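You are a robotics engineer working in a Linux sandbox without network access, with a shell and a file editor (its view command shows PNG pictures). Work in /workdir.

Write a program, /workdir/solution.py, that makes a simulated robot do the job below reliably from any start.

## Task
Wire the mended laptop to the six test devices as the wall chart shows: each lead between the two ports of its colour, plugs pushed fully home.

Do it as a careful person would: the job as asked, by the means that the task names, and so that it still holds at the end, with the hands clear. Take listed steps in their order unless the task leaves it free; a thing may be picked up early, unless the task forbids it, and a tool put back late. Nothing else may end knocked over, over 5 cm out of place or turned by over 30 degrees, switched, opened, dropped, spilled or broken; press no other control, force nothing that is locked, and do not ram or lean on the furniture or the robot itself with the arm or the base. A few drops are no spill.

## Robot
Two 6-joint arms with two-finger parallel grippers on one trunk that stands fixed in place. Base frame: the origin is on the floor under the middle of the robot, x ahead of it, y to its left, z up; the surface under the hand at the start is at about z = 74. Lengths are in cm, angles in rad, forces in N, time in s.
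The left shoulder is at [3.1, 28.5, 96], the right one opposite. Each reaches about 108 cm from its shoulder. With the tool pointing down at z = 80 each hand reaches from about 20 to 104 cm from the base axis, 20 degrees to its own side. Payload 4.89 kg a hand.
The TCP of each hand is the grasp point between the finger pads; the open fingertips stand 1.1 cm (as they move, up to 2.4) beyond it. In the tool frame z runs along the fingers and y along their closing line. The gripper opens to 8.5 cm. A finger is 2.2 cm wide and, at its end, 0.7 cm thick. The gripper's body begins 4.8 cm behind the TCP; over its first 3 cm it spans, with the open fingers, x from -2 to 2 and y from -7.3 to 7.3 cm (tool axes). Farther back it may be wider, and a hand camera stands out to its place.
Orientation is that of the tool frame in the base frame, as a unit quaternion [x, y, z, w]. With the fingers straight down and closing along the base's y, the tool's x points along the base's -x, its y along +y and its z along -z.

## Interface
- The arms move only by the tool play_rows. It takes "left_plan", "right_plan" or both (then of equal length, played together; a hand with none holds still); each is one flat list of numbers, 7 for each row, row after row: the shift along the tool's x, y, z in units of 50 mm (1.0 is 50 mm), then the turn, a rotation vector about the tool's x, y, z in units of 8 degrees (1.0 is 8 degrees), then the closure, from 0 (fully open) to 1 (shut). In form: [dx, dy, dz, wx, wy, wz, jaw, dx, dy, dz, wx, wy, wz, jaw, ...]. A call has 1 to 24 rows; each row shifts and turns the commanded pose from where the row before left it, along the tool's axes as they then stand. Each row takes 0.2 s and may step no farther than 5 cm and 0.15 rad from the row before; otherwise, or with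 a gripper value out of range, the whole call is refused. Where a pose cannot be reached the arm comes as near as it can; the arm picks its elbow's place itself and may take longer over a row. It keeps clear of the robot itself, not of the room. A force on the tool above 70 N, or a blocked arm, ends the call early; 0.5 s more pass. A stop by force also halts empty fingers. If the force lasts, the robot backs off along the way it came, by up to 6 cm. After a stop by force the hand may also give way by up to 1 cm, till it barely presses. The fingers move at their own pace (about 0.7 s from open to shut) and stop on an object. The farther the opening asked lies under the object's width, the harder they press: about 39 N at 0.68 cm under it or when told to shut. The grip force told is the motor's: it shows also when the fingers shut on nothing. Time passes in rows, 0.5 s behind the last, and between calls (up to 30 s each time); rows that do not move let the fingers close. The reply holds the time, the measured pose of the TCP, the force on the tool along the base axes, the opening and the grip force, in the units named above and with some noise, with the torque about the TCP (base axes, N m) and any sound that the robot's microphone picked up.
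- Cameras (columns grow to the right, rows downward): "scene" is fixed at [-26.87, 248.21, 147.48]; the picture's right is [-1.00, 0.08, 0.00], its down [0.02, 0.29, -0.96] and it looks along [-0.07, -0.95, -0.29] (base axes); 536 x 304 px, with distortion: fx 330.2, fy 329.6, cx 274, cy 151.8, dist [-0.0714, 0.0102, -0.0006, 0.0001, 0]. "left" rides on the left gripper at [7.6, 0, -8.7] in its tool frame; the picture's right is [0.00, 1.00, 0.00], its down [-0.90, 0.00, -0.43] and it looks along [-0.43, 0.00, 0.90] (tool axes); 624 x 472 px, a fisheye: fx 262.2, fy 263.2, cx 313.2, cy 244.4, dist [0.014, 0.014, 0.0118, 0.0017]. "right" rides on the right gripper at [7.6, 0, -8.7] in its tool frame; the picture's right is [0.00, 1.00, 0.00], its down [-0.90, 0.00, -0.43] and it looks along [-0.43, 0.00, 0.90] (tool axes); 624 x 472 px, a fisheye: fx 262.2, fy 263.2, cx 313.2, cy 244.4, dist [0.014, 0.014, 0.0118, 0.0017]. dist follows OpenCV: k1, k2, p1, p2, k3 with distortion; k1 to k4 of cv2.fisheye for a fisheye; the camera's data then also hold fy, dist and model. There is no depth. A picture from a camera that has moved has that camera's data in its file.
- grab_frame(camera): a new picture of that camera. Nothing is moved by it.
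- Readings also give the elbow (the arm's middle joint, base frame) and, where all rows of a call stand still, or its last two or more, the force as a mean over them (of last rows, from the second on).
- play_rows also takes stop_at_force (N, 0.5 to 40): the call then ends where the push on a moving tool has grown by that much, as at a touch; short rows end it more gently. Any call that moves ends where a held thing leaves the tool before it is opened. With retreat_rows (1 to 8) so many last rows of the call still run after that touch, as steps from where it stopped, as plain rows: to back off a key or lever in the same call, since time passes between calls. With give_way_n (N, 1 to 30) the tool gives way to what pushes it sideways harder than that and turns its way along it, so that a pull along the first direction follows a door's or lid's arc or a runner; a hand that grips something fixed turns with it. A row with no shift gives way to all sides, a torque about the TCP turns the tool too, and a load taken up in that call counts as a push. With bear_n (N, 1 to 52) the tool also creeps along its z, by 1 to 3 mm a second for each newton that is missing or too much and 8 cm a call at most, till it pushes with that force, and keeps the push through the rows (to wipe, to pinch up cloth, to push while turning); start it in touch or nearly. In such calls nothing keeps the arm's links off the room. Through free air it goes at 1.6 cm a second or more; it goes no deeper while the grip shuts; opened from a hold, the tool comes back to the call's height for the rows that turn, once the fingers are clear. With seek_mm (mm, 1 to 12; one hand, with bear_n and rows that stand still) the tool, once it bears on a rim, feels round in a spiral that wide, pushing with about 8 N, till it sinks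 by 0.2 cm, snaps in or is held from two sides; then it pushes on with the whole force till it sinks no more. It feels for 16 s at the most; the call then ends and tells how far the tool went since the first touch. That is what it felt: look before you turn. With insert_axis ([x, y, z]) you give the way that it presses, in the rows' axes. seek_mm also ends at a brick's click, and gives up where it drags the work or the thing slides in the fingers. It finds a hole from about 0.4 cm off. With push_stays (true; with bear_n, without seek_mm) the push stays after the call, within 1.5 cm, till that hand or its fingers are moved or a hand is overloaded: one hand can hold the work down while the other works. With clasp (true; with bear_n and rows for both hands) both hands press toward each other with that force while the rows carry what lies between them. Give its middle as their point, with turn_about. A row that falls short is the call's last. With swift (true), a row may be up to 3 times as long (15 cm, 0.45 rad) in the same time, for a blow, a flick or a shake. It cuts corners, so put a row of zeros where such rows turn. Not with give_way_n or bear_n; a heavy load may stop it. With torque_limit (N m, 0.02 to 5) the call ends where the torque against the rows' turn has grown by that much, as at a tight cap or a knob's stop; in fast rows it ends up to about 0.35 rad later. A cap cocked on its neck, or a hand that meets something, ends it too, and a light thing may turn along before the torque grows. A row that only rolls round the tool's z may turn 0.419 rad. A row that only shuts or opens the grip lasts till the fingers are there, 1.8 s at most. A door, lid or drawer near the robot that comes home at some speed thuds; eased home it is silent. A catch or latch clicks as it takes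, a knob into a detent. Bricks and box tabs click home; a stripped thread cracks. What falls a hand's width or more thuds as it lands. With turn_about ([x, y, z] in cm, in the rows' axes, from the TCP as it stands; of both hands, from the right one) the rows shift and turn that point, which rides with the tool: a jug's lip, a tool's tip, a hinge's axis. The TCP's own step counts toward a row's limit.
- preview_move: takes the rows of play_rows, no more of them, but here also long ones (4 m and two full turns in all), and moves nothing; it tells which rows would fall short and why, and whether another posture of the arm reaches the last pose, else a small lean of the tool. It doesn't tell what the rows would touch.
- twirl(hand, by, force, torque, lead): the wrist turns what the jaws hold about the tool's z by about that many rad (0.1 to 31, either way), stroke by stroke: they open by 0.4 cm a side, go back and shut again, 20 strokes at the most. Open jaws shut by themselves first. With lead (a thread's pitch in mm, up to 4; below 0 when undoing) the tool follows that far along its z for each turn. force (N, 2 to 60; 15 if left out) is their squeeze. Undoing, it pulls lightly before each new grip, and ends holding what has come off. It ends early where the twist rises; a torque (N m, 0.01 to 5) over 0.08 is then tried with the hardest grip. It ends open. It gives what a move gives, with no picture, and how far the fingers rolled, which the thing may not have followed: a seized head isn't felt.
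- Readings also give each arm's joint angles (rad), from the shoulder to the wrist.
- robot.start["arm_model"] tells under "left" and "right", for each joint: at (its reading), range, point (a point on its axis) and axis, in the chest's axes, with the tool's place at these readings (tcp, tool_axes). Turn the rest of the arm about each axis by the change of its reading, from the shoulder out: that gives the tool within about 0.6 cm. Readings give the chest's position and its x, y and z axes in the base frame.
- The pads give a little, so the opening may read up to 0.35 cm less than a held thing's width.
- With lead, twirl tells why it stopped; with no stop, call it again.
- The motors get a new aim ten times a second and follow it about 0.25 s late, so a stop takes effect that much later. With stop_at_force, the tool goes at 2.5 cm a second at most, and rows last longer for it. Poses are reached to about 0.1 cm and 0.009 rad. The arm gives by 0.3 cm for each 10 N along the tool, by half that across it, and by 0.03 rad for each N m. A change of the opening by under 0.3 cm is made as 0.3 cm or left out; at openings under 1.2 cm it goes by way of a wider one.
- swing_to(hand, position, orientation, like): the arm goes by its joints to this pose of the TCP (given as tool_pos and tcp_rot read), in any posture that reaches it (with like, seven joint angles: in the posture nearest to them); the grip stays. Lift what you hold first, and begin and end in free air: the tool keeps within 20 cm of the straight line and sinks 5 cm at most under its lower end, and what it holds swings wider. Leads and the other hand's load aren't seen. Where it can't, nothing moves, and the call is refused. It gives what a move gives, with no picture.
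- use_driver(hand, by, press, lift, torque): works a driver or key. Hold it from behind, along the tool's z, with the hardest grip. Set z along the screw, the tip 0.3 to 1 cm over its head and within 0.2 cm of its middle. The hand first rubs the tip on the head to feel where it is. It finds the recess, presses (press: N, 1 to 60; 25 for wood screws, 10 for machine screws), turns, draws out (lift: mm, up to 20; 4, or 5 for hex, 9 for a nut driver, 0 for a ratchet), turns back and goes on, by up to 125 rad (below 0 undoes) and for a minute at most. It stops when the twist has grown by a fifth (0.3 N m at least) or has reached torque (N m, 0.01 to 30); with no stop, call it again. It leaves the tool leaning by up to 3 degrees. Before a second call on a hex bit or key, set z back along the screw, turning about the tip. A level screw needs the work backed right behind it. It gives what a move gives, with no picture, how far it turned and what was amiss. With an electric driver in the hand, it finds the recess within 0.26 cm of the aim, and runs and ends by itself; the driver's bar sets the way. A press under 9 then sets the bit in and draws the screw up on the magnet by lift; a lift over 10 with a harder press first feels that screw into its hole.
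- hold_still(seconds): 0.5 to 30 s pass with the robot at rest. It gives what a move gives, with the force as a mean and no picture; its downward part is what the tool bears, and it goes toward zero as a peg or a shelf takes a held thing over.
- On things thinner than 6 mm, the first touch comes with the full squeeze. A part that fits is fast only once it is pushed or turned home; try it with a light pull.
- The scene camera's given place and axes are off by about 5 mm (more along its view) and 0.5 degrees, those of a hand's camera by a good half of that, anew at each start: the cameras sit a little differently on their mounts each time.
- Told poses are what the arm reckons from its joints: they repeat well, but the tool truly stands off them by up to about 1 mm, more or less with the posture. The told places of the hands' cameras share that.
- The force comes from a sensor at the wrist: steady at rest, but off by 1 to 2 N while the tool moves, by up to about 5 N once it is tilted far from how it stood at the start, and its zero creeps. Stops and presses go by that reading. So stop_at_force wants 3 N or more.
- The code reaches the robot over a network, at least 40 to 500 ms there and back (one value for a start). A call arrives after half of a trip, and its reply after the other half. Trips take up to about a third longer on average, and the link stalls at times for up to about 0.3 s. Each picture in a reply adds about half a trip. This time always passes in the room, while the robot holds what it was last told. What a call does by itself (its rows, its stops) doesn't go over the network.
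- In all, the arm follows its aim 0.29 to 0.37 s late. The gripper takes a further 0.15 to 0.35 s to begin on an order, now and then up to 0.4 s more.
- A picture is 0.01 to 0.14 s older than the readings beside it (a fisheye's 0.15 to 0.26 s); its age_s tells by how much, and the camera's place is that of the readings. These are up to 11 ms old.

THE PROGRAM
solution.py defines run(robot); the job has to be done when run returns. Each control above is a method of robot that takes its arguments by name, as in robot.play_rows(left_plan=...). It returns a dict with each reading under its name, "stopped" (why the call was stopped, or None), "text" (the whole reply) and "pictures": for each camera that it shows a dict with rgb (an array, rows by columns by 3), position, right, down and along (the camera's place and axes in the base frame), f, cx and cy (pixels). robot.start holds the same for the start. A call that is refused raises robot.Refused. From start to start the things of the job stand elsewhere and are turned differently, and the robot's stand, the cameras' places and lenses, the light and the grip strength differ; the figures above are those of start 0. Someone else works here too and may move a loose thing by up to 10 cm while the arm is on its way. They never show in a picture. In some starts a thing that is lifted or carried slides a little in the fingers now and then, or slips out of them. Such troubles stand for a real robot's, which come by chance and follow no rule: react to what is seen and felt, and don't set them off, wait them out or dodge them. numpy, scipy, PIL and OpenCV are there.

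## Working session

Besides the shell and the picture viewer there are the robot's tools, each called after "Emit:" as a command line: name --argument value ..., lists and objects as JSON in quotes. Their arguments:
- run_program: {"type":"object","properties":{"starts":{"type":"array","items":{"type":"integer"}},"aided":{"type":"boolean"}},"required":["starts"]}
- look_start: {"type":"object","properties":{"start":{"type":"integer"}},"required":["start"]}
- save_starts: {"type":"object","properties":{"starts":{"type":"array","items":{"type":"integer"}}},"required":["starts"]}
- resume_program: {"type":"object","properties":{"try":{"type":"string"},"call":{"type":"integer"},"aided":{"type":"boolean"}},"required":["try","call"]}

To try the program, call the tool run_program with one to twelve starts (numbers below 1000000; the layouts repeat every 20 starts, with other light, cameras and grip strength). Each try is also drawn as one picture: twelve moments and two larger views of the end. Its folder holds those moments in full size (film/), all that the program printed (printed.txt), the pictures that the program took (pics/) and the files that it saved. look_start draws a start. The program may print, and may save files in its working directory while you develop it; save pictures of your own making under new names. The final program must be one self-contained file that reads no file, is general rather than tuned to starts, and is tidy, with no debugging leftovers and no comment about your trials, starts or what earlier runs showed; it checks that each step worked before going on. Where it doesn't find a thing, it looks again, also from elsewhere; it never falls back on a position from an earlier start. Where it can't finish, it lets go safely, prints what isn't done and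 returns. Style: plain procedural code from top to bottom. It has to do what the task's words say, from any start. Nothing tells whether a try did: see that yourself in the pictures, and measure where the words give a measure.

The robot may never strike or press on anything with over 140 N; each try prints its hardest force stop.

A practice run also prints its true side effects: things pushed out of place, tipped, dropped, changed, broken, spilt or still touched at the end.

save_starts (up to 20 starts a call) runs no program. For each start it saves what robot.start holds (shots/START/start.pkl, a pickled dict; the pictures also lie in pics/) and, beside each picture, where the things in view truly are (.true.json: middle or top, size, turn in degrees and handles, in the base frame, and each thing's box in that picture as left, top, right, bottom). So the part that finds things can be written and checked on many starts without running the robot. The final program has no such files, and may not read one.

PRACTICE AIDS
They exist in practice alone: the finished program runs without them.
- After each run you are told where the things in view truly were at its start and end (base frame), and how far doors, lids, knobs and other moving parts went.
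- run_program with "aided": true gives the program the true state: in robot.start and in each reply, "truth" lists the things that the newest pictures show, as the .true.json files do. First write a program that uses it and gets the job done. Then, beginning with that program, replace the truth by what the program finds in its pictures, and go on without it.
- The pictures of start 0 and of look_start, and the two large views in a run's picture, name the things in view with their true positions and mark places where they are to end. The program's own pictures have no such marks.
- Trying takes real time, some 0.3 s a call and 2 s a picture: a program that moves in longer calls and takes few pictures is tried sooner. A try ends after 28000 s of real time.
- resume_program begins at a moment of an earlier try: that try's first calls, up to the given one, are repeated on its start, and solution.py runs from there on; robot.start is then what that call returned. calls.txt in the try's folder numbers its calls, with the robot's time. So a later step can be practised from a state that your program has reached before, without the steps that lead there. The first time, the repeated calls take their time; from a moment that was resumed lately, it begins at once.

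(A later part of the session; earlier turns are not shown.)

Emit:
run_program --starts '[60,61,62,63,64,67,69,70,74,75,76,77]'

```text
start 60: the program ran to its end; ended at 1012 s after 447 calls; force stops 0; side effects: none; picture: runs/019_start60/film.png
truly, at the start (base frame, cm): yellow lead middle [49.7, 21.4, 74.3]; yellow plug middle [62.5, 23.6, 74.5], turned -65.0 degrees; yellow plug middle [59.8, 29.6, 74.5], turned -65.0 degrees; blue lead middle [52.5, 0.0, 74.4]; blue plug middle [65.3, -3.2, 74.7], turned -94.0 degrees; blue plug middle [65.2, 3.1, 74.6], turned -87.0 degrees; purple lead middle [49.3, 11.3, 74.4]; purple plug middle [61.2, 8.3, 74.5], turned -87.0 degrees; purple plug middle [62.5, 14.3, 74.5], turned -83.0 degrees; red lead middle [47.0, -25.2, 74.3]; red plug middle [60.0, -24.4, 74.5], turned -101.0 degrees; red plug middle [58.7, -30.9, 74.5], turned -101.0 degrees; white lead middle [55.3, -6.3, 74.3]; white plug middle [67.7, -10.3, 74.5], turned -120.0 degrees; white plug middle [64.1, -15.8, 74.5], turned -121.0 degrees; green lead middle [49.2, -43.4, 74.3]
truly, at the end (base frame, cm): yellow lead middle [61.2, 15.4, 76.3]; yellow plug middle [71.7, 1.0, 78.3], turned -90.0 degrees; yellow plug middle [71.7, 29.5, 78.3], turned -90.0 degrees; blue lead middle [59.8, 4.4, 75.9]; blue plug middle [72.0, -3.0, 78.3], turned -90.0 degrees; blue plug middle [72.0, 13.0, 78.3], turned -90.0 degrees; purple lead middle [61.1, 7.6, 76.4]; purple plug middle [71.7, -7.0, 78.3], turned -90.0 degrees; purple plug middle [71.7, 21.2, 78.3], turned -90.0 degrees; red lead middle [61.1, -25.1, 76.4]; red plug middle [71.7, -11.0, 78.3], turned -90.0 degrees; red plug middle [71.7, -39.2, 78.3], turned -90.0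 degrees; white lead middle [59.7, -22.8, 75.9]; white plug middle [71.7, -15.0, 78.3], turned -90.0 degrees; white plug middle [71.7, -31.0, 78.3], turned -90.0 degrees; green lead middle [61.3, -33.2, 76.4]

start 61: the program ran to its end; ended at 1094 s after 468 calls; force stops 0; side effects: none; picture: runs/019_start61/film.png
truly, at the start (base frame, cm): yellow lead middle [42.0, 21.8, 74.4]; yellow plug middle [54.1, 16.8, 74.5], turned -99.0 degrees; yellow plug middle [54.9, 23.3, 74.5], turned -98.0 degrees; blue lead middle [55.1, -1.7, 74.3]; blue plug middle [68.3, -2.3, 74.6], turned -78.0 degrees; blue plug middle [66.9, 4.2, 74.6], turned -78.0 degrees; purple lead middle [50.1, 18.1, 74.3]; purple plug middle [61.8, 12.4, 74.5], turned -101.0 degrees; purple plug middle [63.1, 18.8, 74.5], turned -101.0 degrees; red lead middle [44.0, -14.8, 74.3]; red plug middle [56.4, -10.6, 74.5], turned -86.0 degrees; red plug middle [56.8, -17.2, 74.5], turned -86.0 degrees; white lead middle [52.9, -14.5, 74.7]; white plug middle [65.5, -11.9, 74.5], turned -92.0 degrees; white plug middle [65.3, -18.4, 74.5], turned -92.0 degrees; green lead middle [52.4, -33.3, 74.3]
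truly, at the end (base frame, cm): yellow lead middle [61.2, 20.3, 76.4]; yellow plug middle [71.7, 6.0, 78.3], turned -90.0 degrees; yellow plug middle [71.7, 34.5, 78.3], turned -90.0 degrees; blue lead middle [59.8, 9.9, 75.8]; blue plug middle [72.0, 2.0, 78.3], turned -90.0 degrees; blue plug middle [72.0, 18.0, 78.3], turned -90.0 degrees; purple lead middle [61.1, 12.1, 76.4]; purple plug middle [71.7, -2.0, 78.3], turned -90.0 degrees; purple plug middle [71.7, 26.2, 78.3], turned -90.0 degrees; red lead middle [61.2, -20.1, 76.2]; red plug middle [71.7, -6.0, 78.3], turned -90.0 degrees; red plug middle [71.7, -34.2, 78.3], turned -90.0 degrees; white lead middle [59.8, -19.3, 76.1]; white plug middle [71.7, -9.9, 78.3], turned -90.0 degrees; white plug middle [71.7, -26.0, 78.3], turned -90.0 degrees; green lead middle [61.3, -28.3, 76.3]

start 62: the program ran to its end; ended at 1089 s after 471 calls; force stops 0; side effects: none; picture: runs/019_start62/film.png
truly, at the start (base frame, cm): yellow lead middle [58.9, 22.7, 74.3]; yellow plug middle [70.6, 16.9, 74.5], turned -102.0 degrees; yellow plug middle [72.0, 23.4, 74.5], turned -102.0 degrees; blue lead middle [60.5, -0.3, 74.3]; blue plug middle [72.5, -5.7, 74.6], turned -100.0 degrees; blue plug middle [73.7, 0.8, 74.6], turned -100.0 degrees; purple lead middle [52.8, 6.5, 74.4]; purple plug middle [64.7, 1.3, 74.5], turned -100.0 degrees; purple plug middle [65.8, 7.8, 74.5], turned -99.0 degrees; red lead middle [60.6, -37.3, 74.3]; red plug middle [73.2, -34.0, 74.5], turned -93.0 degrees; red plug middle [72.8, -40.6, 74.5], turned -93.0 degrees; white lead middle [58.0, -20.9, 74.3]; white plug middle [69.5, -14.8, 74.5], turned -77.0 degrees; white plug middle [71.0, -21.3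, 74.5], turned -77.0 degrees; green lead middle [51.6, -40.2, 74.3]
truly, at the end (base frame, cm): yellow lead middle [66.2, 10.2, 76.4]; yellow plug middle [76.7, -4.0, 78.3], turned -90.0 degrees; yellow plug middle [76.7, 24.5, 78.3], turned -90.0 degrees; blue lead middle [64.8, -0.2, 75.9]; blue plug middle [77.0, -8.0, 78.3], turned -90.0 degrees; blue plug middle [77.0, 8.0, 78.3], turned -90.0 degrees; purple lead middle [66.1, 2.2, 76.4]; purple plug middle [76.7, -12.0, 78.3], turned -90.0 degrees; purple plug middle [76.7, 16.2, 78.3], turned -90.0 degrees; red lead middle [66.2, -30.5, 76.2]; red plug middle [76.7, -16.0, 78.3], turned -90.0 degrees; red plug middle [76.7, -44.2, 78.3], turned -90.0 degrees; white lead middle [64.8, -26.8, 75.8]; white plug middle [76.7, -20.0, 78.3], turned -90.0 degrees; white plug middle [76.7, -36.0, 78.3], turned -90.0 degrees; green lead middle [67.6, -36.5, 75.9]

start 63: the program ran to its end; ended at 985 s after 408 calls; force stops 0; side effects: none; picture: runs/019_start63/film.png
truly, at the start (base frame, cm): yellow lead middle [51.5, 29.6, 74.3]; yellow plug middle [64.1, 26.1, 74.5], turned -91.0 degrees; yellow plug middle [64.2, 32.7, 74.5], turned -91.0 degrees; blue lead middle [51.3, 2.8, 74.3]; blue plug middle [63.8, -1.0, 74.6], turned -95.0 degrees; blue plug middle [64.4, 5.5, 74.6], turned -94.0 degrees; purple lead middle [46.9, 13.6, 74.3]; purple plug middle [58.7, 9.8, 74.5], turned -94.0 degrees; purple plug middle [60.1, 16.0, 74.5], turned -91.0 degrees; red lead middle [55.2, -23.9, 74.3]; red plug middle [67.9, -21.2, 74.5], turned -93.0 degrees; red plug middle [67.6, -27.8, 74.5], turned -93.0 degrees; white lead middle [53.1, -9.2, 74.3]; white plug middle [65.4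, -4.7, 74.5], turned -85.0 degrees; white plug middle [66.0, -11.3, 74.5], turned -85.0 degrees; green lead middle [53.6, -46.9, 74.3]
truly, at the end (base frame, cm): yellow lead middle [61.2, 20.2, 76.4]; yellow plug middle [71.7, 6.0, 78.3], turned -90.0 degrees; yellow plug middle [71.7, 34.5, 78.3], turned -90.0 degrees; blue lead middle [59.8, 9.7, 75.8]; blue plug middle [72.0, 2.0, 78.3], turned -90.0 degrees; blue plug middle [72.0, 18.0, 78.3], turned -90.0 degrees; purple lead middle [61.1, 12.1, 76.3]; purple plug middle [71.7, -2.0, 78.3], turned -90.0 degrees; purple plug middle [71.7, 26.2, 78.3], turned -90.0 degrees; red lead middle [61.1, -20.1, 76.4]; red plug middle [71.7, -6.0, 78.3], turned -90.0 degrees; red plug middle [71.7, -34.2, 78.3], turned -90.0 degrees; white lead middle [59.7, -18.0, 75.9]; white plug middle [71.7, -10.0, 78.3], turned -90.0 degrees; white plug middle [71.7, -26.0, 78.3], turned -90.0 degrees; green lead middle [61.3, -28.3, 76.4]

start 64: the program ran to its end; ended at 949 s after 421 calls; force stops 0; side effects: none; picture: runs/019_start64/film.png
truly, at the start (base frame, cm): yellow lead middle [44.1, 20.2, 74.3]; yellow plug middle [54.3, 12.2, 74.5], turned -113.0 degrees; yellow plug middle [56.9, 18.3, 74.5], turned -113.0 degrees; blue lead middle [54.8, -2.8, 74.4]; blue plug middle [67.3, -6.9, 74.6], turned -94.0 degrees; blue plug middle [67.8, -0.3, 74.6], turned -94.0 degrees; purple lead middle [48.7, 5.9, 74.4]; purple plug middle [60.9, 5.5, 74.5], turned -77.0 degrees; purple plug middle [61.2, 11.4, 74.5], turned -79.0 degrees; red lead middle [52.7, -32.2, 74.3]; red plug middle [63.5, -24.9, 74.5], turned -71.0 degrees; red plug middle [65.7, -31.1, 74.5], turned -71.0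 degrees; white lead middle [50.3, -17.4, 74.3]; white plug middle [62.2, -11.8, 74.5], turned -80.0 degrees; white plug middle [63.3, -18.3, 74.5], turned -80.0 degrees; green lead middle [53.0, -47.3, 74.3]
truly, at the end (base frame, cm): yellow lead middle [61.2, 15.3, 76.2]; yellow plug middle [71.7, 1.0, 78.3], turned -90.0 degrees; yellow plug middle [71.7, 29.5, 78.3], turned -90.0 degrees; blue lead middle [60.1, 6.4, 75.7]; blue plug middle [72.0, -3.0, 78.3], turned -90.0 degrees; blue plug middle [72.0, 13.0, 78.3], turned -90.0 degrees; purple lead middle [61.2, 7.2, 76.2]; purple plug middle [71.7, -7.0, 78.3], turned -90.0 degrees; purple plug middle [71.7, 21.2, 78.3], turned -90.0 degrees; red lead middle [61.1, -25.1, 76.4]; red plug middle [71.7, -11.0, 78.3], turned -90.0 degrees; red plug middle [71.7, -39.2, 78.3], turned -90.0 degrees; white lead middle [59.7, -22.8, 75.9]; white plug middle [71.7, -15.0, 78.3], turned -90.0 degrees; white plug middle [71.7, -31.0, 78.3], turned -90.0 degrees; green lead middle [61.3, -33.2, 76.4]

start 67: the program ran to its end; ended at 921 s after 426 calls; force stops 0; side effects: none; picture: runs/019_start67/film.png
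truly, at the start (base frame, cm): yellow lead middle [52.1, 35.8, 74.3]; yellow plug middle [60.9, 26.2, 74.5], turned -123.0 degrees; yellow plug middle [64.5, 31.8, 74.5], turned -123.0 degrees; blue lead middle [47.4, -1.1, 74.5]; blue plug middle [60.0, -2.2, 74.6], turned -81.0 degrees; blue plug middle [60.1, 3.9, 74.6], turned -77.0 degrees; purple lead middle [49.3, 14.7, 74.3]; purple plug middle [62.3, 13.7, 74.5], turned -80.0 degrees; purple plug middle [61.1, 20.2, 74.5], turned -80.0 degrees; red lead middle [51.8, -17.7, 74.3]; red plug middle [64.7, -19.1, 74.5], turned -111.0 degrees; red plug middle [62.3, -25.2, 74.5], turned -111.0 degrees; white lead middle [48.8, -9.2, 74.4]; white plug middle [63.3, -8.1, 74.5], turned -98.0 degrees; white plug middle [59.1, -14.5, 74.5], turned -93.0 degrees; green lead middle [49.9, -30.3, 74.3]
truly, at the end (base frame, cm): yellow lead middle [61.2, 20.3, 76.3]; yellow plug middle [71.7, 6.0, 78.3], turned -90.0 degrees; yellow plug middle [71.7, 34.5, 78.3], turned -90.0 degrees; blue lead middle [59.8, 9.6, 75.8]; blue plug middle [72.0, 2.0, 78.3], turned -90.0 degrees; blue plug middle [72.0, 18.0, 78.3], turned -90.0 degrees; purple lead middle [61.1, 12.1, 76.3]; purple plug middle [71.7, -2.0, 78.3], turned -90.0 degrees; purple plug middle [71.7, 26.2, 78.3], turned -90.0 degrees; red lead middle [61.1, -20.1, 76.4]; red plug middle [71.7, -6.0, 78.3], turned -90.0 degrees; red plug middle [71.7, -34.2, 78.3], turned -90.0 degrees; white lead middle [59.7, -18.0, 75.9]; white plug middle [71.7, -10.0, 78.3], turned -90.0 degrees; white plug middle [71.7, -26.0, 78.3], turned -90.0 degrees; green lead middle [61.3, -28.2, 76.4]

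start 69: the program ran to its end; ended at 959 s after 433 calls; force stops 0; side effects: none; picture: runs/019_start69/film.png
truly, at the start (base frame, cm): yellow lead middle [49.6, 28.6, 74.4]; yellow plug middle [62.5, 29.7, 74.5], turned -73.0 degrees; yellow plug middle [60.4, 35.9, 74.5], turned -69.0 degrees; blue lead middle [55.2, 6.3, 74.3]; blue plug middle [68.1, 3.7, 74.6], turned -87.0 degrees; blue plug middle [67.7, 10.3, 74.6], turned -87.0 degrees; purple lead middle [50.5, 18.7, 74.3]; purple plug middle [63.1, 15.3, 74.5], turned -91.0 degrees; purple plug middle [63.0, 21.8, 74.5], turned -84.0 degrees; red lead middle [56.7, -24.7, 74.3]; red plug middle [67.4, -19.6, 74.5], turned -82.0 degrees; red plug middle [70.4, -24.4, 74.5], turned -78.0 degrees; white lead middle [58.9, -11.6, 74.3]; white plug middle [71.1, -5.5, 74.5], turned -68.0 degrees; white plug middle [71.3, -12.9, 74.5], turned -81.0 degrees; green lead middle [54.5, -36.1, 74.3]
truly, at the end (base frame, cm): yellow lead middle [66.2, 25.2, 76.4]; yellow plug middle [76.7, 11.0, 78.3], turned -90.0 degrees; yellow plug middle [76.7, 39.5, 78.3], turned -90.0 degrees; blue lead middle [64.8, 15.0, 75.8]; blue plug middle [77.0, 7.0, 78.3], turned -90.0 degrees; blue plug middle [77.0, 23.0, 78.3], turned -90.0 degrees; purple lead middle [66.1, 17.1, 76.4]; purple plug middle [76.7, 3.0, 78.3], turned -90.0 degrees; purple plug middle [76.7, 31.2, 78.3], turned -90.0 degrees; red lead middle [66.1, -15.0, 76.4]; red plug middle [76.7, -1.0, 78.3], turned -90.0 degrees; red plug middle [76.7, -29.2, 78.3], turned -90.0 degrees; white lead middle [64.7, -13.1, 75.8]; white plug middle [76.7, -5.0, 78.3], turned -90.0 degrees; white plug middle [76.7, -21.0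, 78.3], turned -90.0 degrees; green lead middle [66.3, -23.2, 76.4]

start 70: the program ran to its end; ended at 1206 s after 489 calls; force stops 0; side effects: none; picture: runs/019_start70/film.png
truly, at the start (base frame, cm): yellow lead middle [56.8, 39.2, 74.3]; yellow plug middle [64.9, 29.0, 74.5], turned -127.0 degrees; yellow plug middle [68.8, 34.2, 74.5], turned -127.0 degrees; blue lead middle [54.9, -3.4, 74.4]; blue plug middle [67.3, -1.0, 74.6], turned -64.0 degrees; blue plug middle [65.4, 5.5, 74.6], turned -67.0 degrees; purple lead middle [56.6, 15.6, 74.3]; purple plug middle [68.5, 10.3, 74.5], turned -100.0 degrees; purple plug middle [69.6, 16.8, 74.5], turned -100.0 degrees; red lead middle [59.2, -18.0, 74.3]; red plug middle [72.0, -19.9, 74.5], turned -113.0 degrees; red plug middle [69.5, -26.0, 74.5], turned -114.0 degrees; white lead middle [55.4, -11.7, 74.5]; white plug middle [68.8, -8.4, 74.5], turned -85.0 degrees; white plug middle [67.3, -14.4, 74.5], turned -89.0 degrees; green lead middle [56.1, -35.3, 74.3]
truly, at the end (base frame, cm): yellow lead middle [66.2, 20.2, 76.4]; yellow plug middle [76.7, 6.0, 78.3], turned -90.0 degrees; yellow plug middle [76.7, 34.5, 78.3], turned -90.0 degrees; blue lead middle [64.8, 9.9, 75.8]; blue plug middle [77.0, 2.0, 78.3], turned -90.0 degrees; blue plug middle [77.0, 18.0, 78.3], turned -90.0 degrees; purple lead middle [66.1, 12.1, 76.4]; purple plug middle [76.7, -2.0, 78.3], turned -90.0 degrees; purple plug middle [76.7, 26.2, 78.3], turned -90.0 degrees; red lead middle [66.2, -20.1, 76.3]; red plug middle [76.7, -6.0, 78.3], turned -90.0 degrees; red plug middle [76.7, -34.2, 78.3], turned -90.0 degrees; white lead middle [65.1, -16.3, 75.7]; white plug middle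 [76.7, -10.0, 78.3], turned -90.0 degrees; white plug middle [76.7, -26.0, 78.3], turned -90.0 degrees; green lead middle [66.3, -28.4, 76.2]

start 74: the program ran to its end; ended at 917 s after 437 calls; force stops 0; side effects: none; picture: runs/019_start74/film.png
truly, at the start (base frame, cm): yellow lead middle [53.8, 30.8, 74.3]; yellow plug middle [66.8, 31.7, 74.5], turned -72.0 degrees; yellow plug middle [64.7, 37.9, 74.5], turned -72.0 degrees; blue lead middle [60.0, 12.0, 74.5]; blue plug middle [71.3, 9.6, 74.6], turned -108.0 degrees; blue plug middle [73.3, 15.9, 74.6], turned -108.0 degrees; purple lead middle [53.4, 14.7, 74.3]; purple plug middle [66.0, 17.6, 74.5], turned -62.0 degrees; purple plug middle [63.0, 23.5, 74.5], turned -62.0 degrees; red lead middle [59.5, -19.5, 74.3]; red plug middle [71.9, -17.3, 74.5], turned -92.0 degrees; red plug middle [72.1, -23.6, 74.5], turned -95.0 degrees; white lead middle [58.6, -7.0, 74.3]; white plug middle [72.2, -5.4, 74.5], turned -87.0 degrees; white plug middle [69.8, -11.8, 74.5], turned -99.0 degrees; green lead middle [58.6, -39.0, 74.3]
truly, at the end (base frame, cm): yellow lead middle [66.3, 25.3, 76.2]; yellow plug middle [76.7, 11.0, 78.3], turned -90.0 degrees; yellow plug middle [76.7, 39.5, 78.3], turned -90.0 degrees; blue lead middle [65.3, 12.2, 76.0]; blue plug middle [77.0, 7.0, 78.3], turned -90.0 degrees; blue plug middle [77.0, 23.0, 78.3], turned -90.0 degrees; purple lead middle [66.2, 17.1, 76.2]; purple plug middle [76.7, 3.0, 78.3], turned -90.0 degrees; purple plug middle [76.7, 31.2, 78.3], turned -90.0 degrees; red lead middle [66.1, -15.1, 76.3]; red plug middle [76.7, -1.0, 78.3], turned -90.0 degrees; red plug middle [76.7, -29.2, 78.3], turned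 -90.0 degrees; white lead middle [64.7, -13.2, 75.8]; white plug middle [76.7, -5.0, 78.3], turned -90.0 degrees; white plug middle [76.7, -21.0, 78.3], turned -90.0 degrees; green lead middle [66.3, -23.3, 76.3]

start 75: the program ran to its end; ended at 995 s after 473 calls; force stops 0; side effects: none; picture: runs/019_start75/film.png
truly, at the start (base frame, cm): yellow lead middle [58.1, 25.8, 74.3]; yellow plug middle [70.4, 21.5, 74.5], turned -94.0 degrees; yellow plug middle [70.9, 28.1, 74.5], turned -94.0 degrees; blue lead middle [56.1, 2.8, 74.3]; blue plug middle [65.4, -5.8, 74.6], turned -115.0 degrees; blue plug middle [68.5, -1.6, 74.6], turned -125.0 degrees; purple lead middle [57.8, 14.8, 74.3]; purple plug middle [70.2, 10.6, 74.5], turned -93.0 degrees; purple plug middle [70.5, 17.2, 74.5], turned -93.0 degrees; red lead middle [55.3, -31.3, 74.4]; red plug middle [66.1, -23.8, 74.5], turned -70.0 degrees; red plug middle [68.2, -30.1, 74.5], turned -73.0 degrees; white lead middle [59.2, -11.8, 74.3]; white plug middle [71.9, -9.5, 74.5], turned -90.0 degrees; white plug middle [71.5, -16.0, 74.5], turned -95.0 degrees; green lead middle [58.9, -40.9, 74.4]
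truly, at the end (base frame, cm): yellow lead middle [66.2, 15.2, 76.4]; yellow plug middle [76.7, 1.0, 78.3], turned -90.0 degrees; yellow plug middle [76.7, 29.5, 78.3], turned -90.0 degrees; blue lead middle [64.8, 4.8, 75.9]; blue plug middle [77.0, -3.0, 78.3], turned -90.0 degrees; blue plug middle [77.0, 13.0, 78.3], turned -90.0 degrees; purple lead middle [66.1, 7.1, 76.4]; purple plug middle [76.7, -7.0, 78.3], turned -90.0 degrees; purple plug middle [76.7, 21.2, 78.3], turned -90.0 degrees; red lead middle [66.1, -25.1, 76.4]; red plug middle [76.7, -11.0, 78.3], turned -90.0 degrees; red plug middle [76.7, -39.2, 78.3], turned -90.0 degrees; white lead middle [64.7, -23.0, 75.9]; white plug middle [76.7, -15.0, 78.3], turned -90.0 degrees; white plug middle [76.7, -31.0, 78.3], turned -90.0 degrees; green lead middle [66.4, -32.6, 76.4]

start 76: the program ran to its end; ended at 1147 s after 477 calls; force stops 0; side effects: none; picture: runs/019_start76/film.png
truly, at the start (base frame, cm): yellow lead middle [55.9, 31.3, 74.3]; yellow plug middle [68.8, 30.0, 74.5], turned -81.0 degrees; yellow plug middle [67.8, 36.6, 74.5], turned -81.0 degrees; blue lead middle [50.0, 8.2, 74.3]; blue plug middle [60.7, 0.6, 74.6], turned -110.0 degrees; blue plug middle [63.1, 6.8, 74.6], turned -110.0 degrees; purple lead middle [48.8, 12.7, 74.4]; purple plug middle [61.7, 11.5, 74.6], turned -81.0 degrees; purple plug middle [60.7, 18.1, 74.5], turned -82.0 degrees; red lead middle [45.5, -16.1, 74.3]; red plug middle [57.9, -12.2, 74.5], turned -87.0 degrees; red plug middle [58.2, -18.8, 74.5], turned -87.0 degrees; white lead middle [52.9, -11.1, 74.3]; white plug middle [64.3, -4.6, 74.5], turned -78.0 degrees; white plug middle [65.6, -11.1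, 74.5], turned -78.0 degrees; green lead middle [46.5, -35.4, 74.3]
truly, at the end (base frame, cm): yellow lead middle [61.2, 20.3, 76.4]; yellow plug middle [71.7, 6.0, 78.3], turned -90.0 degrees; yellow plug middle [71.7, 34.5, 78.3], turned -90.0 degrees; blue lead middle [59.8, 9.8, 75.9]; blue plug middle [72.0, 2.0, 78.3], turned -90.0 degrees; blue plug middle [72.0, 18.0, 78.3], turned -90.0 degrees; purple lead middle [61.1, 12.1, 76.4]; purple plug middle [71.7, -2.0, 78.3], turned -90.0 degrees; purple plug middle [71.7, 26.2, 78.3], turned -90.0 degrees; red lead middle [61.4, -20.0, 76.2]; red plug middle [71.7, -6.0, 78.3], turned -90.0 degrees; red plug middle [71.7, -34.2, 78.3], turned -90.0 degrees; white lead middle [59.8, -17.1, 75.8]; white plug middle [71.7, -10.0, 78.3], turned -90.0 degrees; white plug middle [71.7, -26.0, 78.3], turned -90.0 degrees; green lead middle [61.3, -28.3, 76.2]

start 77: the program ran to its end; ended at 1242 s after 496 calls; force stops 0; side effects: none; picture: runs/019_start77/film.png
truly, at the start (base frame, cm): yellow lead middle [50.0, 34.1, 74.3]; yellow plug middle [62.1, 29.4, 74.5], turned -97.0 degrees; yellow plug middle [62.9, 35.9, 74.5], turned -97.0 degrees; blue lead middle [55.4, 11.1, 74.4]; blue plug middle [66.8, 4.2, 74.6], turned -107.0 degrees; blue plug middle [68.4, 10.6, 74.6], turned -106.0 degrees; purple lead middle [56.8, 21.4, 74.4]; purple plug middle [69.4, 18.5, 74.5], turned -89.0 degrees; purple plug middle [69.2, 25.1, 74.5], turned -88.0 degrees; red lead middle [56.1, -23.8, 74.3]; red plug middle [65.4, -14.7, 74.5], turned -60.0 degrees; red plug middle [68.7, -20.4, 74.5], turned -60.0 degrees; white lead middle [55.8, -2.1, 74.3]; white plug middle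 [68.8, -1.7, 74.5], turned -103.0 degrees; white plug middle [67.4, -8.1, 74.5], turned -103.0 degrees; green lead middle [57.2, -36.5, 74.3]
truly, at the end (base frame, cm): yellow lead middle [66.2, 25.3, 76.3]; yellow plug middle [76.7, 11.0, 78.3], turned -90.0 degrees; yellow plug middle [76.7, 39.5, 78.3], turned -90.0 degrees; blue lead middle [64.8, 14.2, 75.8]; blue plug middle [77.0, 7.0, 78.3], turned -90.0 degrees; blue plug middle [77.0, 23.0, 78.3], turned -90.0 degrees; purple lead middle [66.2, 17.0, 76.4]; purple plug middle [76.7, 3.0, 78.4], turned -90.0 degrees; purple plug middle [76.7, 31.2, 78.3], turned -90.0 degrees; red lead middle [66.1, -15.1, 76.4]; red plug middle [76.7, -1.0, 78.3], turned -90.0 degrees; red plug middle [76.7, -29.2, 78.3], turned -90.0 degrees; white lead middle [64.7, -13.1, 75.9]; white plug middle [76.7, -5.0, 78.3], turned -90.0 degrees; white plug middle [76.7, -21.0, 78.3], turned -90.0 degrees; green lead middle [66.3, -23.2, 76.4]
```

```bash
cd /workdir && ls && ls src runs | head -60 && wc -l src/*.py
```

```text
build.sh
cam.py
colstat.py
core.py
dev
ex1.py
ex2.py
ex3.py
fitmount.py
lib.py
mont.py
pics
runs
shots
solution.py
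src
start0
v
runs:
002_start0
003_start0
004_start0
007_start1
007_start12
007_start14
007_start16
007_start2
007_start5
008_start0
008_start1
008_start2
008_start5
009_start1
009_start14
009_start16
009_start2
009_start5
009_start8
010_start14
010_start29
010_start37
010_start53
011_start2
011_start5
011_start8
012_start2
012_start8
013_start2
014_start3
014_start4
015_start10
015_start11
015_start13
015_start15
015_start17
015_start18
015_start19
015_start6
015_start7
015_start9
016_start11
016_start6
017_start1
017_start13
017_start15
017_start17
017_start18
017_start19
017_start2
017_start5
017_start8
018_start1
018_start12
018_start13
018_start19
018_start5
018_start8
019_start60
   93 src/a_const.py
  140 src/b_camera.py
  132 src/c_rig.py
  261 src/d_plugs.py
   59 src/d_plugs2.py
   82 src/e_motion.py
  393 src/f_job.py
 1160 total
```

```bash
cd /workdir && cp -r src v/src_ctx6a && python dev/story.py runs/019_* 2>&1 | head -300
```

```text
019_start60 t=1012.0 | gre>-38 hard | red>-30 views2#64 | red>lane views2#80 | whi>-22 views2#101 | whi>-6 | yel>38 | pur>30 | pur>lane views3#177 | yel>lane . | pur>lane | pur>lane | blu>22 | blu>6 (-0.15,-2.0°#251) | red>-2 | gre>-10 | pur>2 hard | yel@-77°>10 land0.33 GRIP_PLUG-NONE#323 . | yel@-61°>10 **
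019_start61 t=1093.8 | gre>-38 | gre>lane | red>-30 land0.42 GRIP_PLUG-NONE#56 . views2#72 | red>-30 | red>lane | whi@64°>-22 | red>lane | whi@64°>-6 (-0.09,-1.5°#151) | yel>38 | yel>lane | pur>30 hard views2#217 | pur>lane views3#235 | blu>22 views3#258 | blu>6 | red(fetch)>-2 GRIP_PLUG-NONE#280 views2#294 | red>-2 | gre>-10 views3#337 | pur>2 hard | yel>10 **
019_start62 t=1089.3 | gre>-38 | gre>lane | red>-30 | gre>lane land0.99 GRIP_PLUG-NONE#75 | gre?0.52#85 PULL#85 views2#100 | red>lane | whi>-22 | whi>-6 | yel>38 | yel>lane | pur>30 | pur>lane STOP#213[stopped in row 2 (left hand): the held t] views3#223 | blu>22 (-0.14,-1.7°#236) views3#250 | blu>6 (-0.19,-2.3°#263) | red>-2 | gre>-10 land0.31 GRIP_PLUG-NONE#295 . views2#311 | gre>-10 (-0.03,4.5°#324) views3#339 | pur>2 | yel>10 hard **
019_start63 t=984.8 | gre>-38 hard | red>-30 | red>lane views2#76 | whi>-22 | whi>-6 | yel>38 | yel>lane | pur>30 | pur>lane views3#185 | blu>22 views3#212 | blu>6 (-0.09,-0.6°#225) | red>-2 | gre>-10 views3#279 | pur>2 hard | yel>10 **
019_start64 t=948.5 | gre>-38 | gre>lane | red>-30 | red>lane | whi>-22 | whi>-6 | yel>38 | yel>lane | pur>30 | pur>lane land0.34 GRIP_PLUG-NONE#181 . | blu>22 | pur>lane . views3#233 | blu>6 | red>-2 | gre>-10 | pur>2 | yel>10 **
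019_start67 t=920.9 | gre>-38 | gre>lane | red>-30 | red>lane views3#91 | whi>-22 views3#114 | whi>-6 | yel>38 | yel>lane | pur>30 views2#188 | pur>lane views3#206 | blu>22 views3#229 | blu>6 views3#253 | red>-2 | gre>-10 views3#296 | pur>2 | yel>10 **
019_start69 t=959.1 | gre>-38 | gre>lane | red>-30 views3#78 | red>lane views3#96 | whi>-22 views3#119 | whi>-6 | yel>38 | yel>lane | pur>30 | pur>lane views3#209 | blu>22 (-0.23,-1.1°#222) views3#236 | blu>6 views3#260 | red>-2 | gre>-10 views3#303 | pur>2 | yel>10 **
019_start70 t=1206.0 | gre>-38 | gre>lane | red>-30 views2#75 | red>lane views2#91 | whi>-22 views2#112 | whi>-6 | yel>38 | pur>30 | pur>lane | pur>lane | blu>22 (-0.13,-0.6°#212) views2#224 | blu(fetch)>6 GRIP_PLUG-NONE#226 views2#240 | blu>6 JAM1.09#253 | red>-2 | gre>-10 (-0.69,-20.3°#298) JAM1.34#298 (-0.34,-28.3°#308) SEAT_PLUG-FALSE#308 views2#316 | gre>-10 (-0.75,-21.8°#329) SEAT_PLUG-FALSE#329 | gre>-10 | pur>2 (0.12,-0.4°#368) | yel>10 hard **
019_start74 t=916.8 | gre>-38 | gre>lane | red>-30 views2#75 | red>lane views3#93 | whi>-22 views3#116 | whi>-6 views3#140 | yel>38 | yel>lane | pur>30 | pur>lane views3#210 | blu>22 (-0.13,-2.1°#223) views3#237 | blu>6 (-0.17,-2.2°#250) hard views3#266 | red>-2 | gre>-10 views3#309 | pur>2 | yel>10 **
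019_start75 t=995.3 | gre>-38 | gre>lane | red>-30 views2#75 | gre PLAN_GRIP-NONE#77 PULL#77 views2#92 | red>lane views2#108 | gre>lane views2#124 | red>lane views2#140 | whi>-22 views2#161 | whi>-6 | yel>38 | yel>lane | pur>30 hard | pur>lane | blu>22 (-0.20,-2.1°#262) hard | blu>6 (-0.12,-1.0°#286) | red>-2 | gre>-10 hard views3#343 | pur>2 | yel>10 **
019_start76 t=1146.7 | gre>-38 | gre>lane | red>-30 views2#75 | red>lane | whi>-22 | red>lane land0.90 GRIP_PLUG-NONE#110 views2#120 | red PULL#122 | red>lane land0.84 GRIP_PLUG-NONE#138 | red PULL#149 views2#164 | whi>-6 | yel>38 | yel(fetch)>lane GRIP_PLUG-NONE#205 | pur>30 hard | pur>lane views3#255 | blu>22 (-0.32,-4.2°#268) hard | blu>6 (-0.23,-4.1°#293) | red>-2 | gre>-10 views3#347 | pur>2 hard | yel>10 **
019_start77 t=1242.2 | gre>-38 | gre>lane | red>-30 views2#75 | red>lane views7#101 | whi>-22 views7#132 | whi>-6 | yel>38 | yel>lane | pur>30 | pur>lane . | blu>22 (-0.16,-1.0°#231) | pur>lane | blu>6 (-0.18,-1.3°#268) views3#283 | red>-2 | gre>-10 hard | pur>2 land1.15 GRIP_PLUG-NONE#326 views2#336 | pur PULL#338 | pur@-75°>2 land0.44 GRIP_PLUG-NONE#353 . | pur>2 hard | yel>10 **
```

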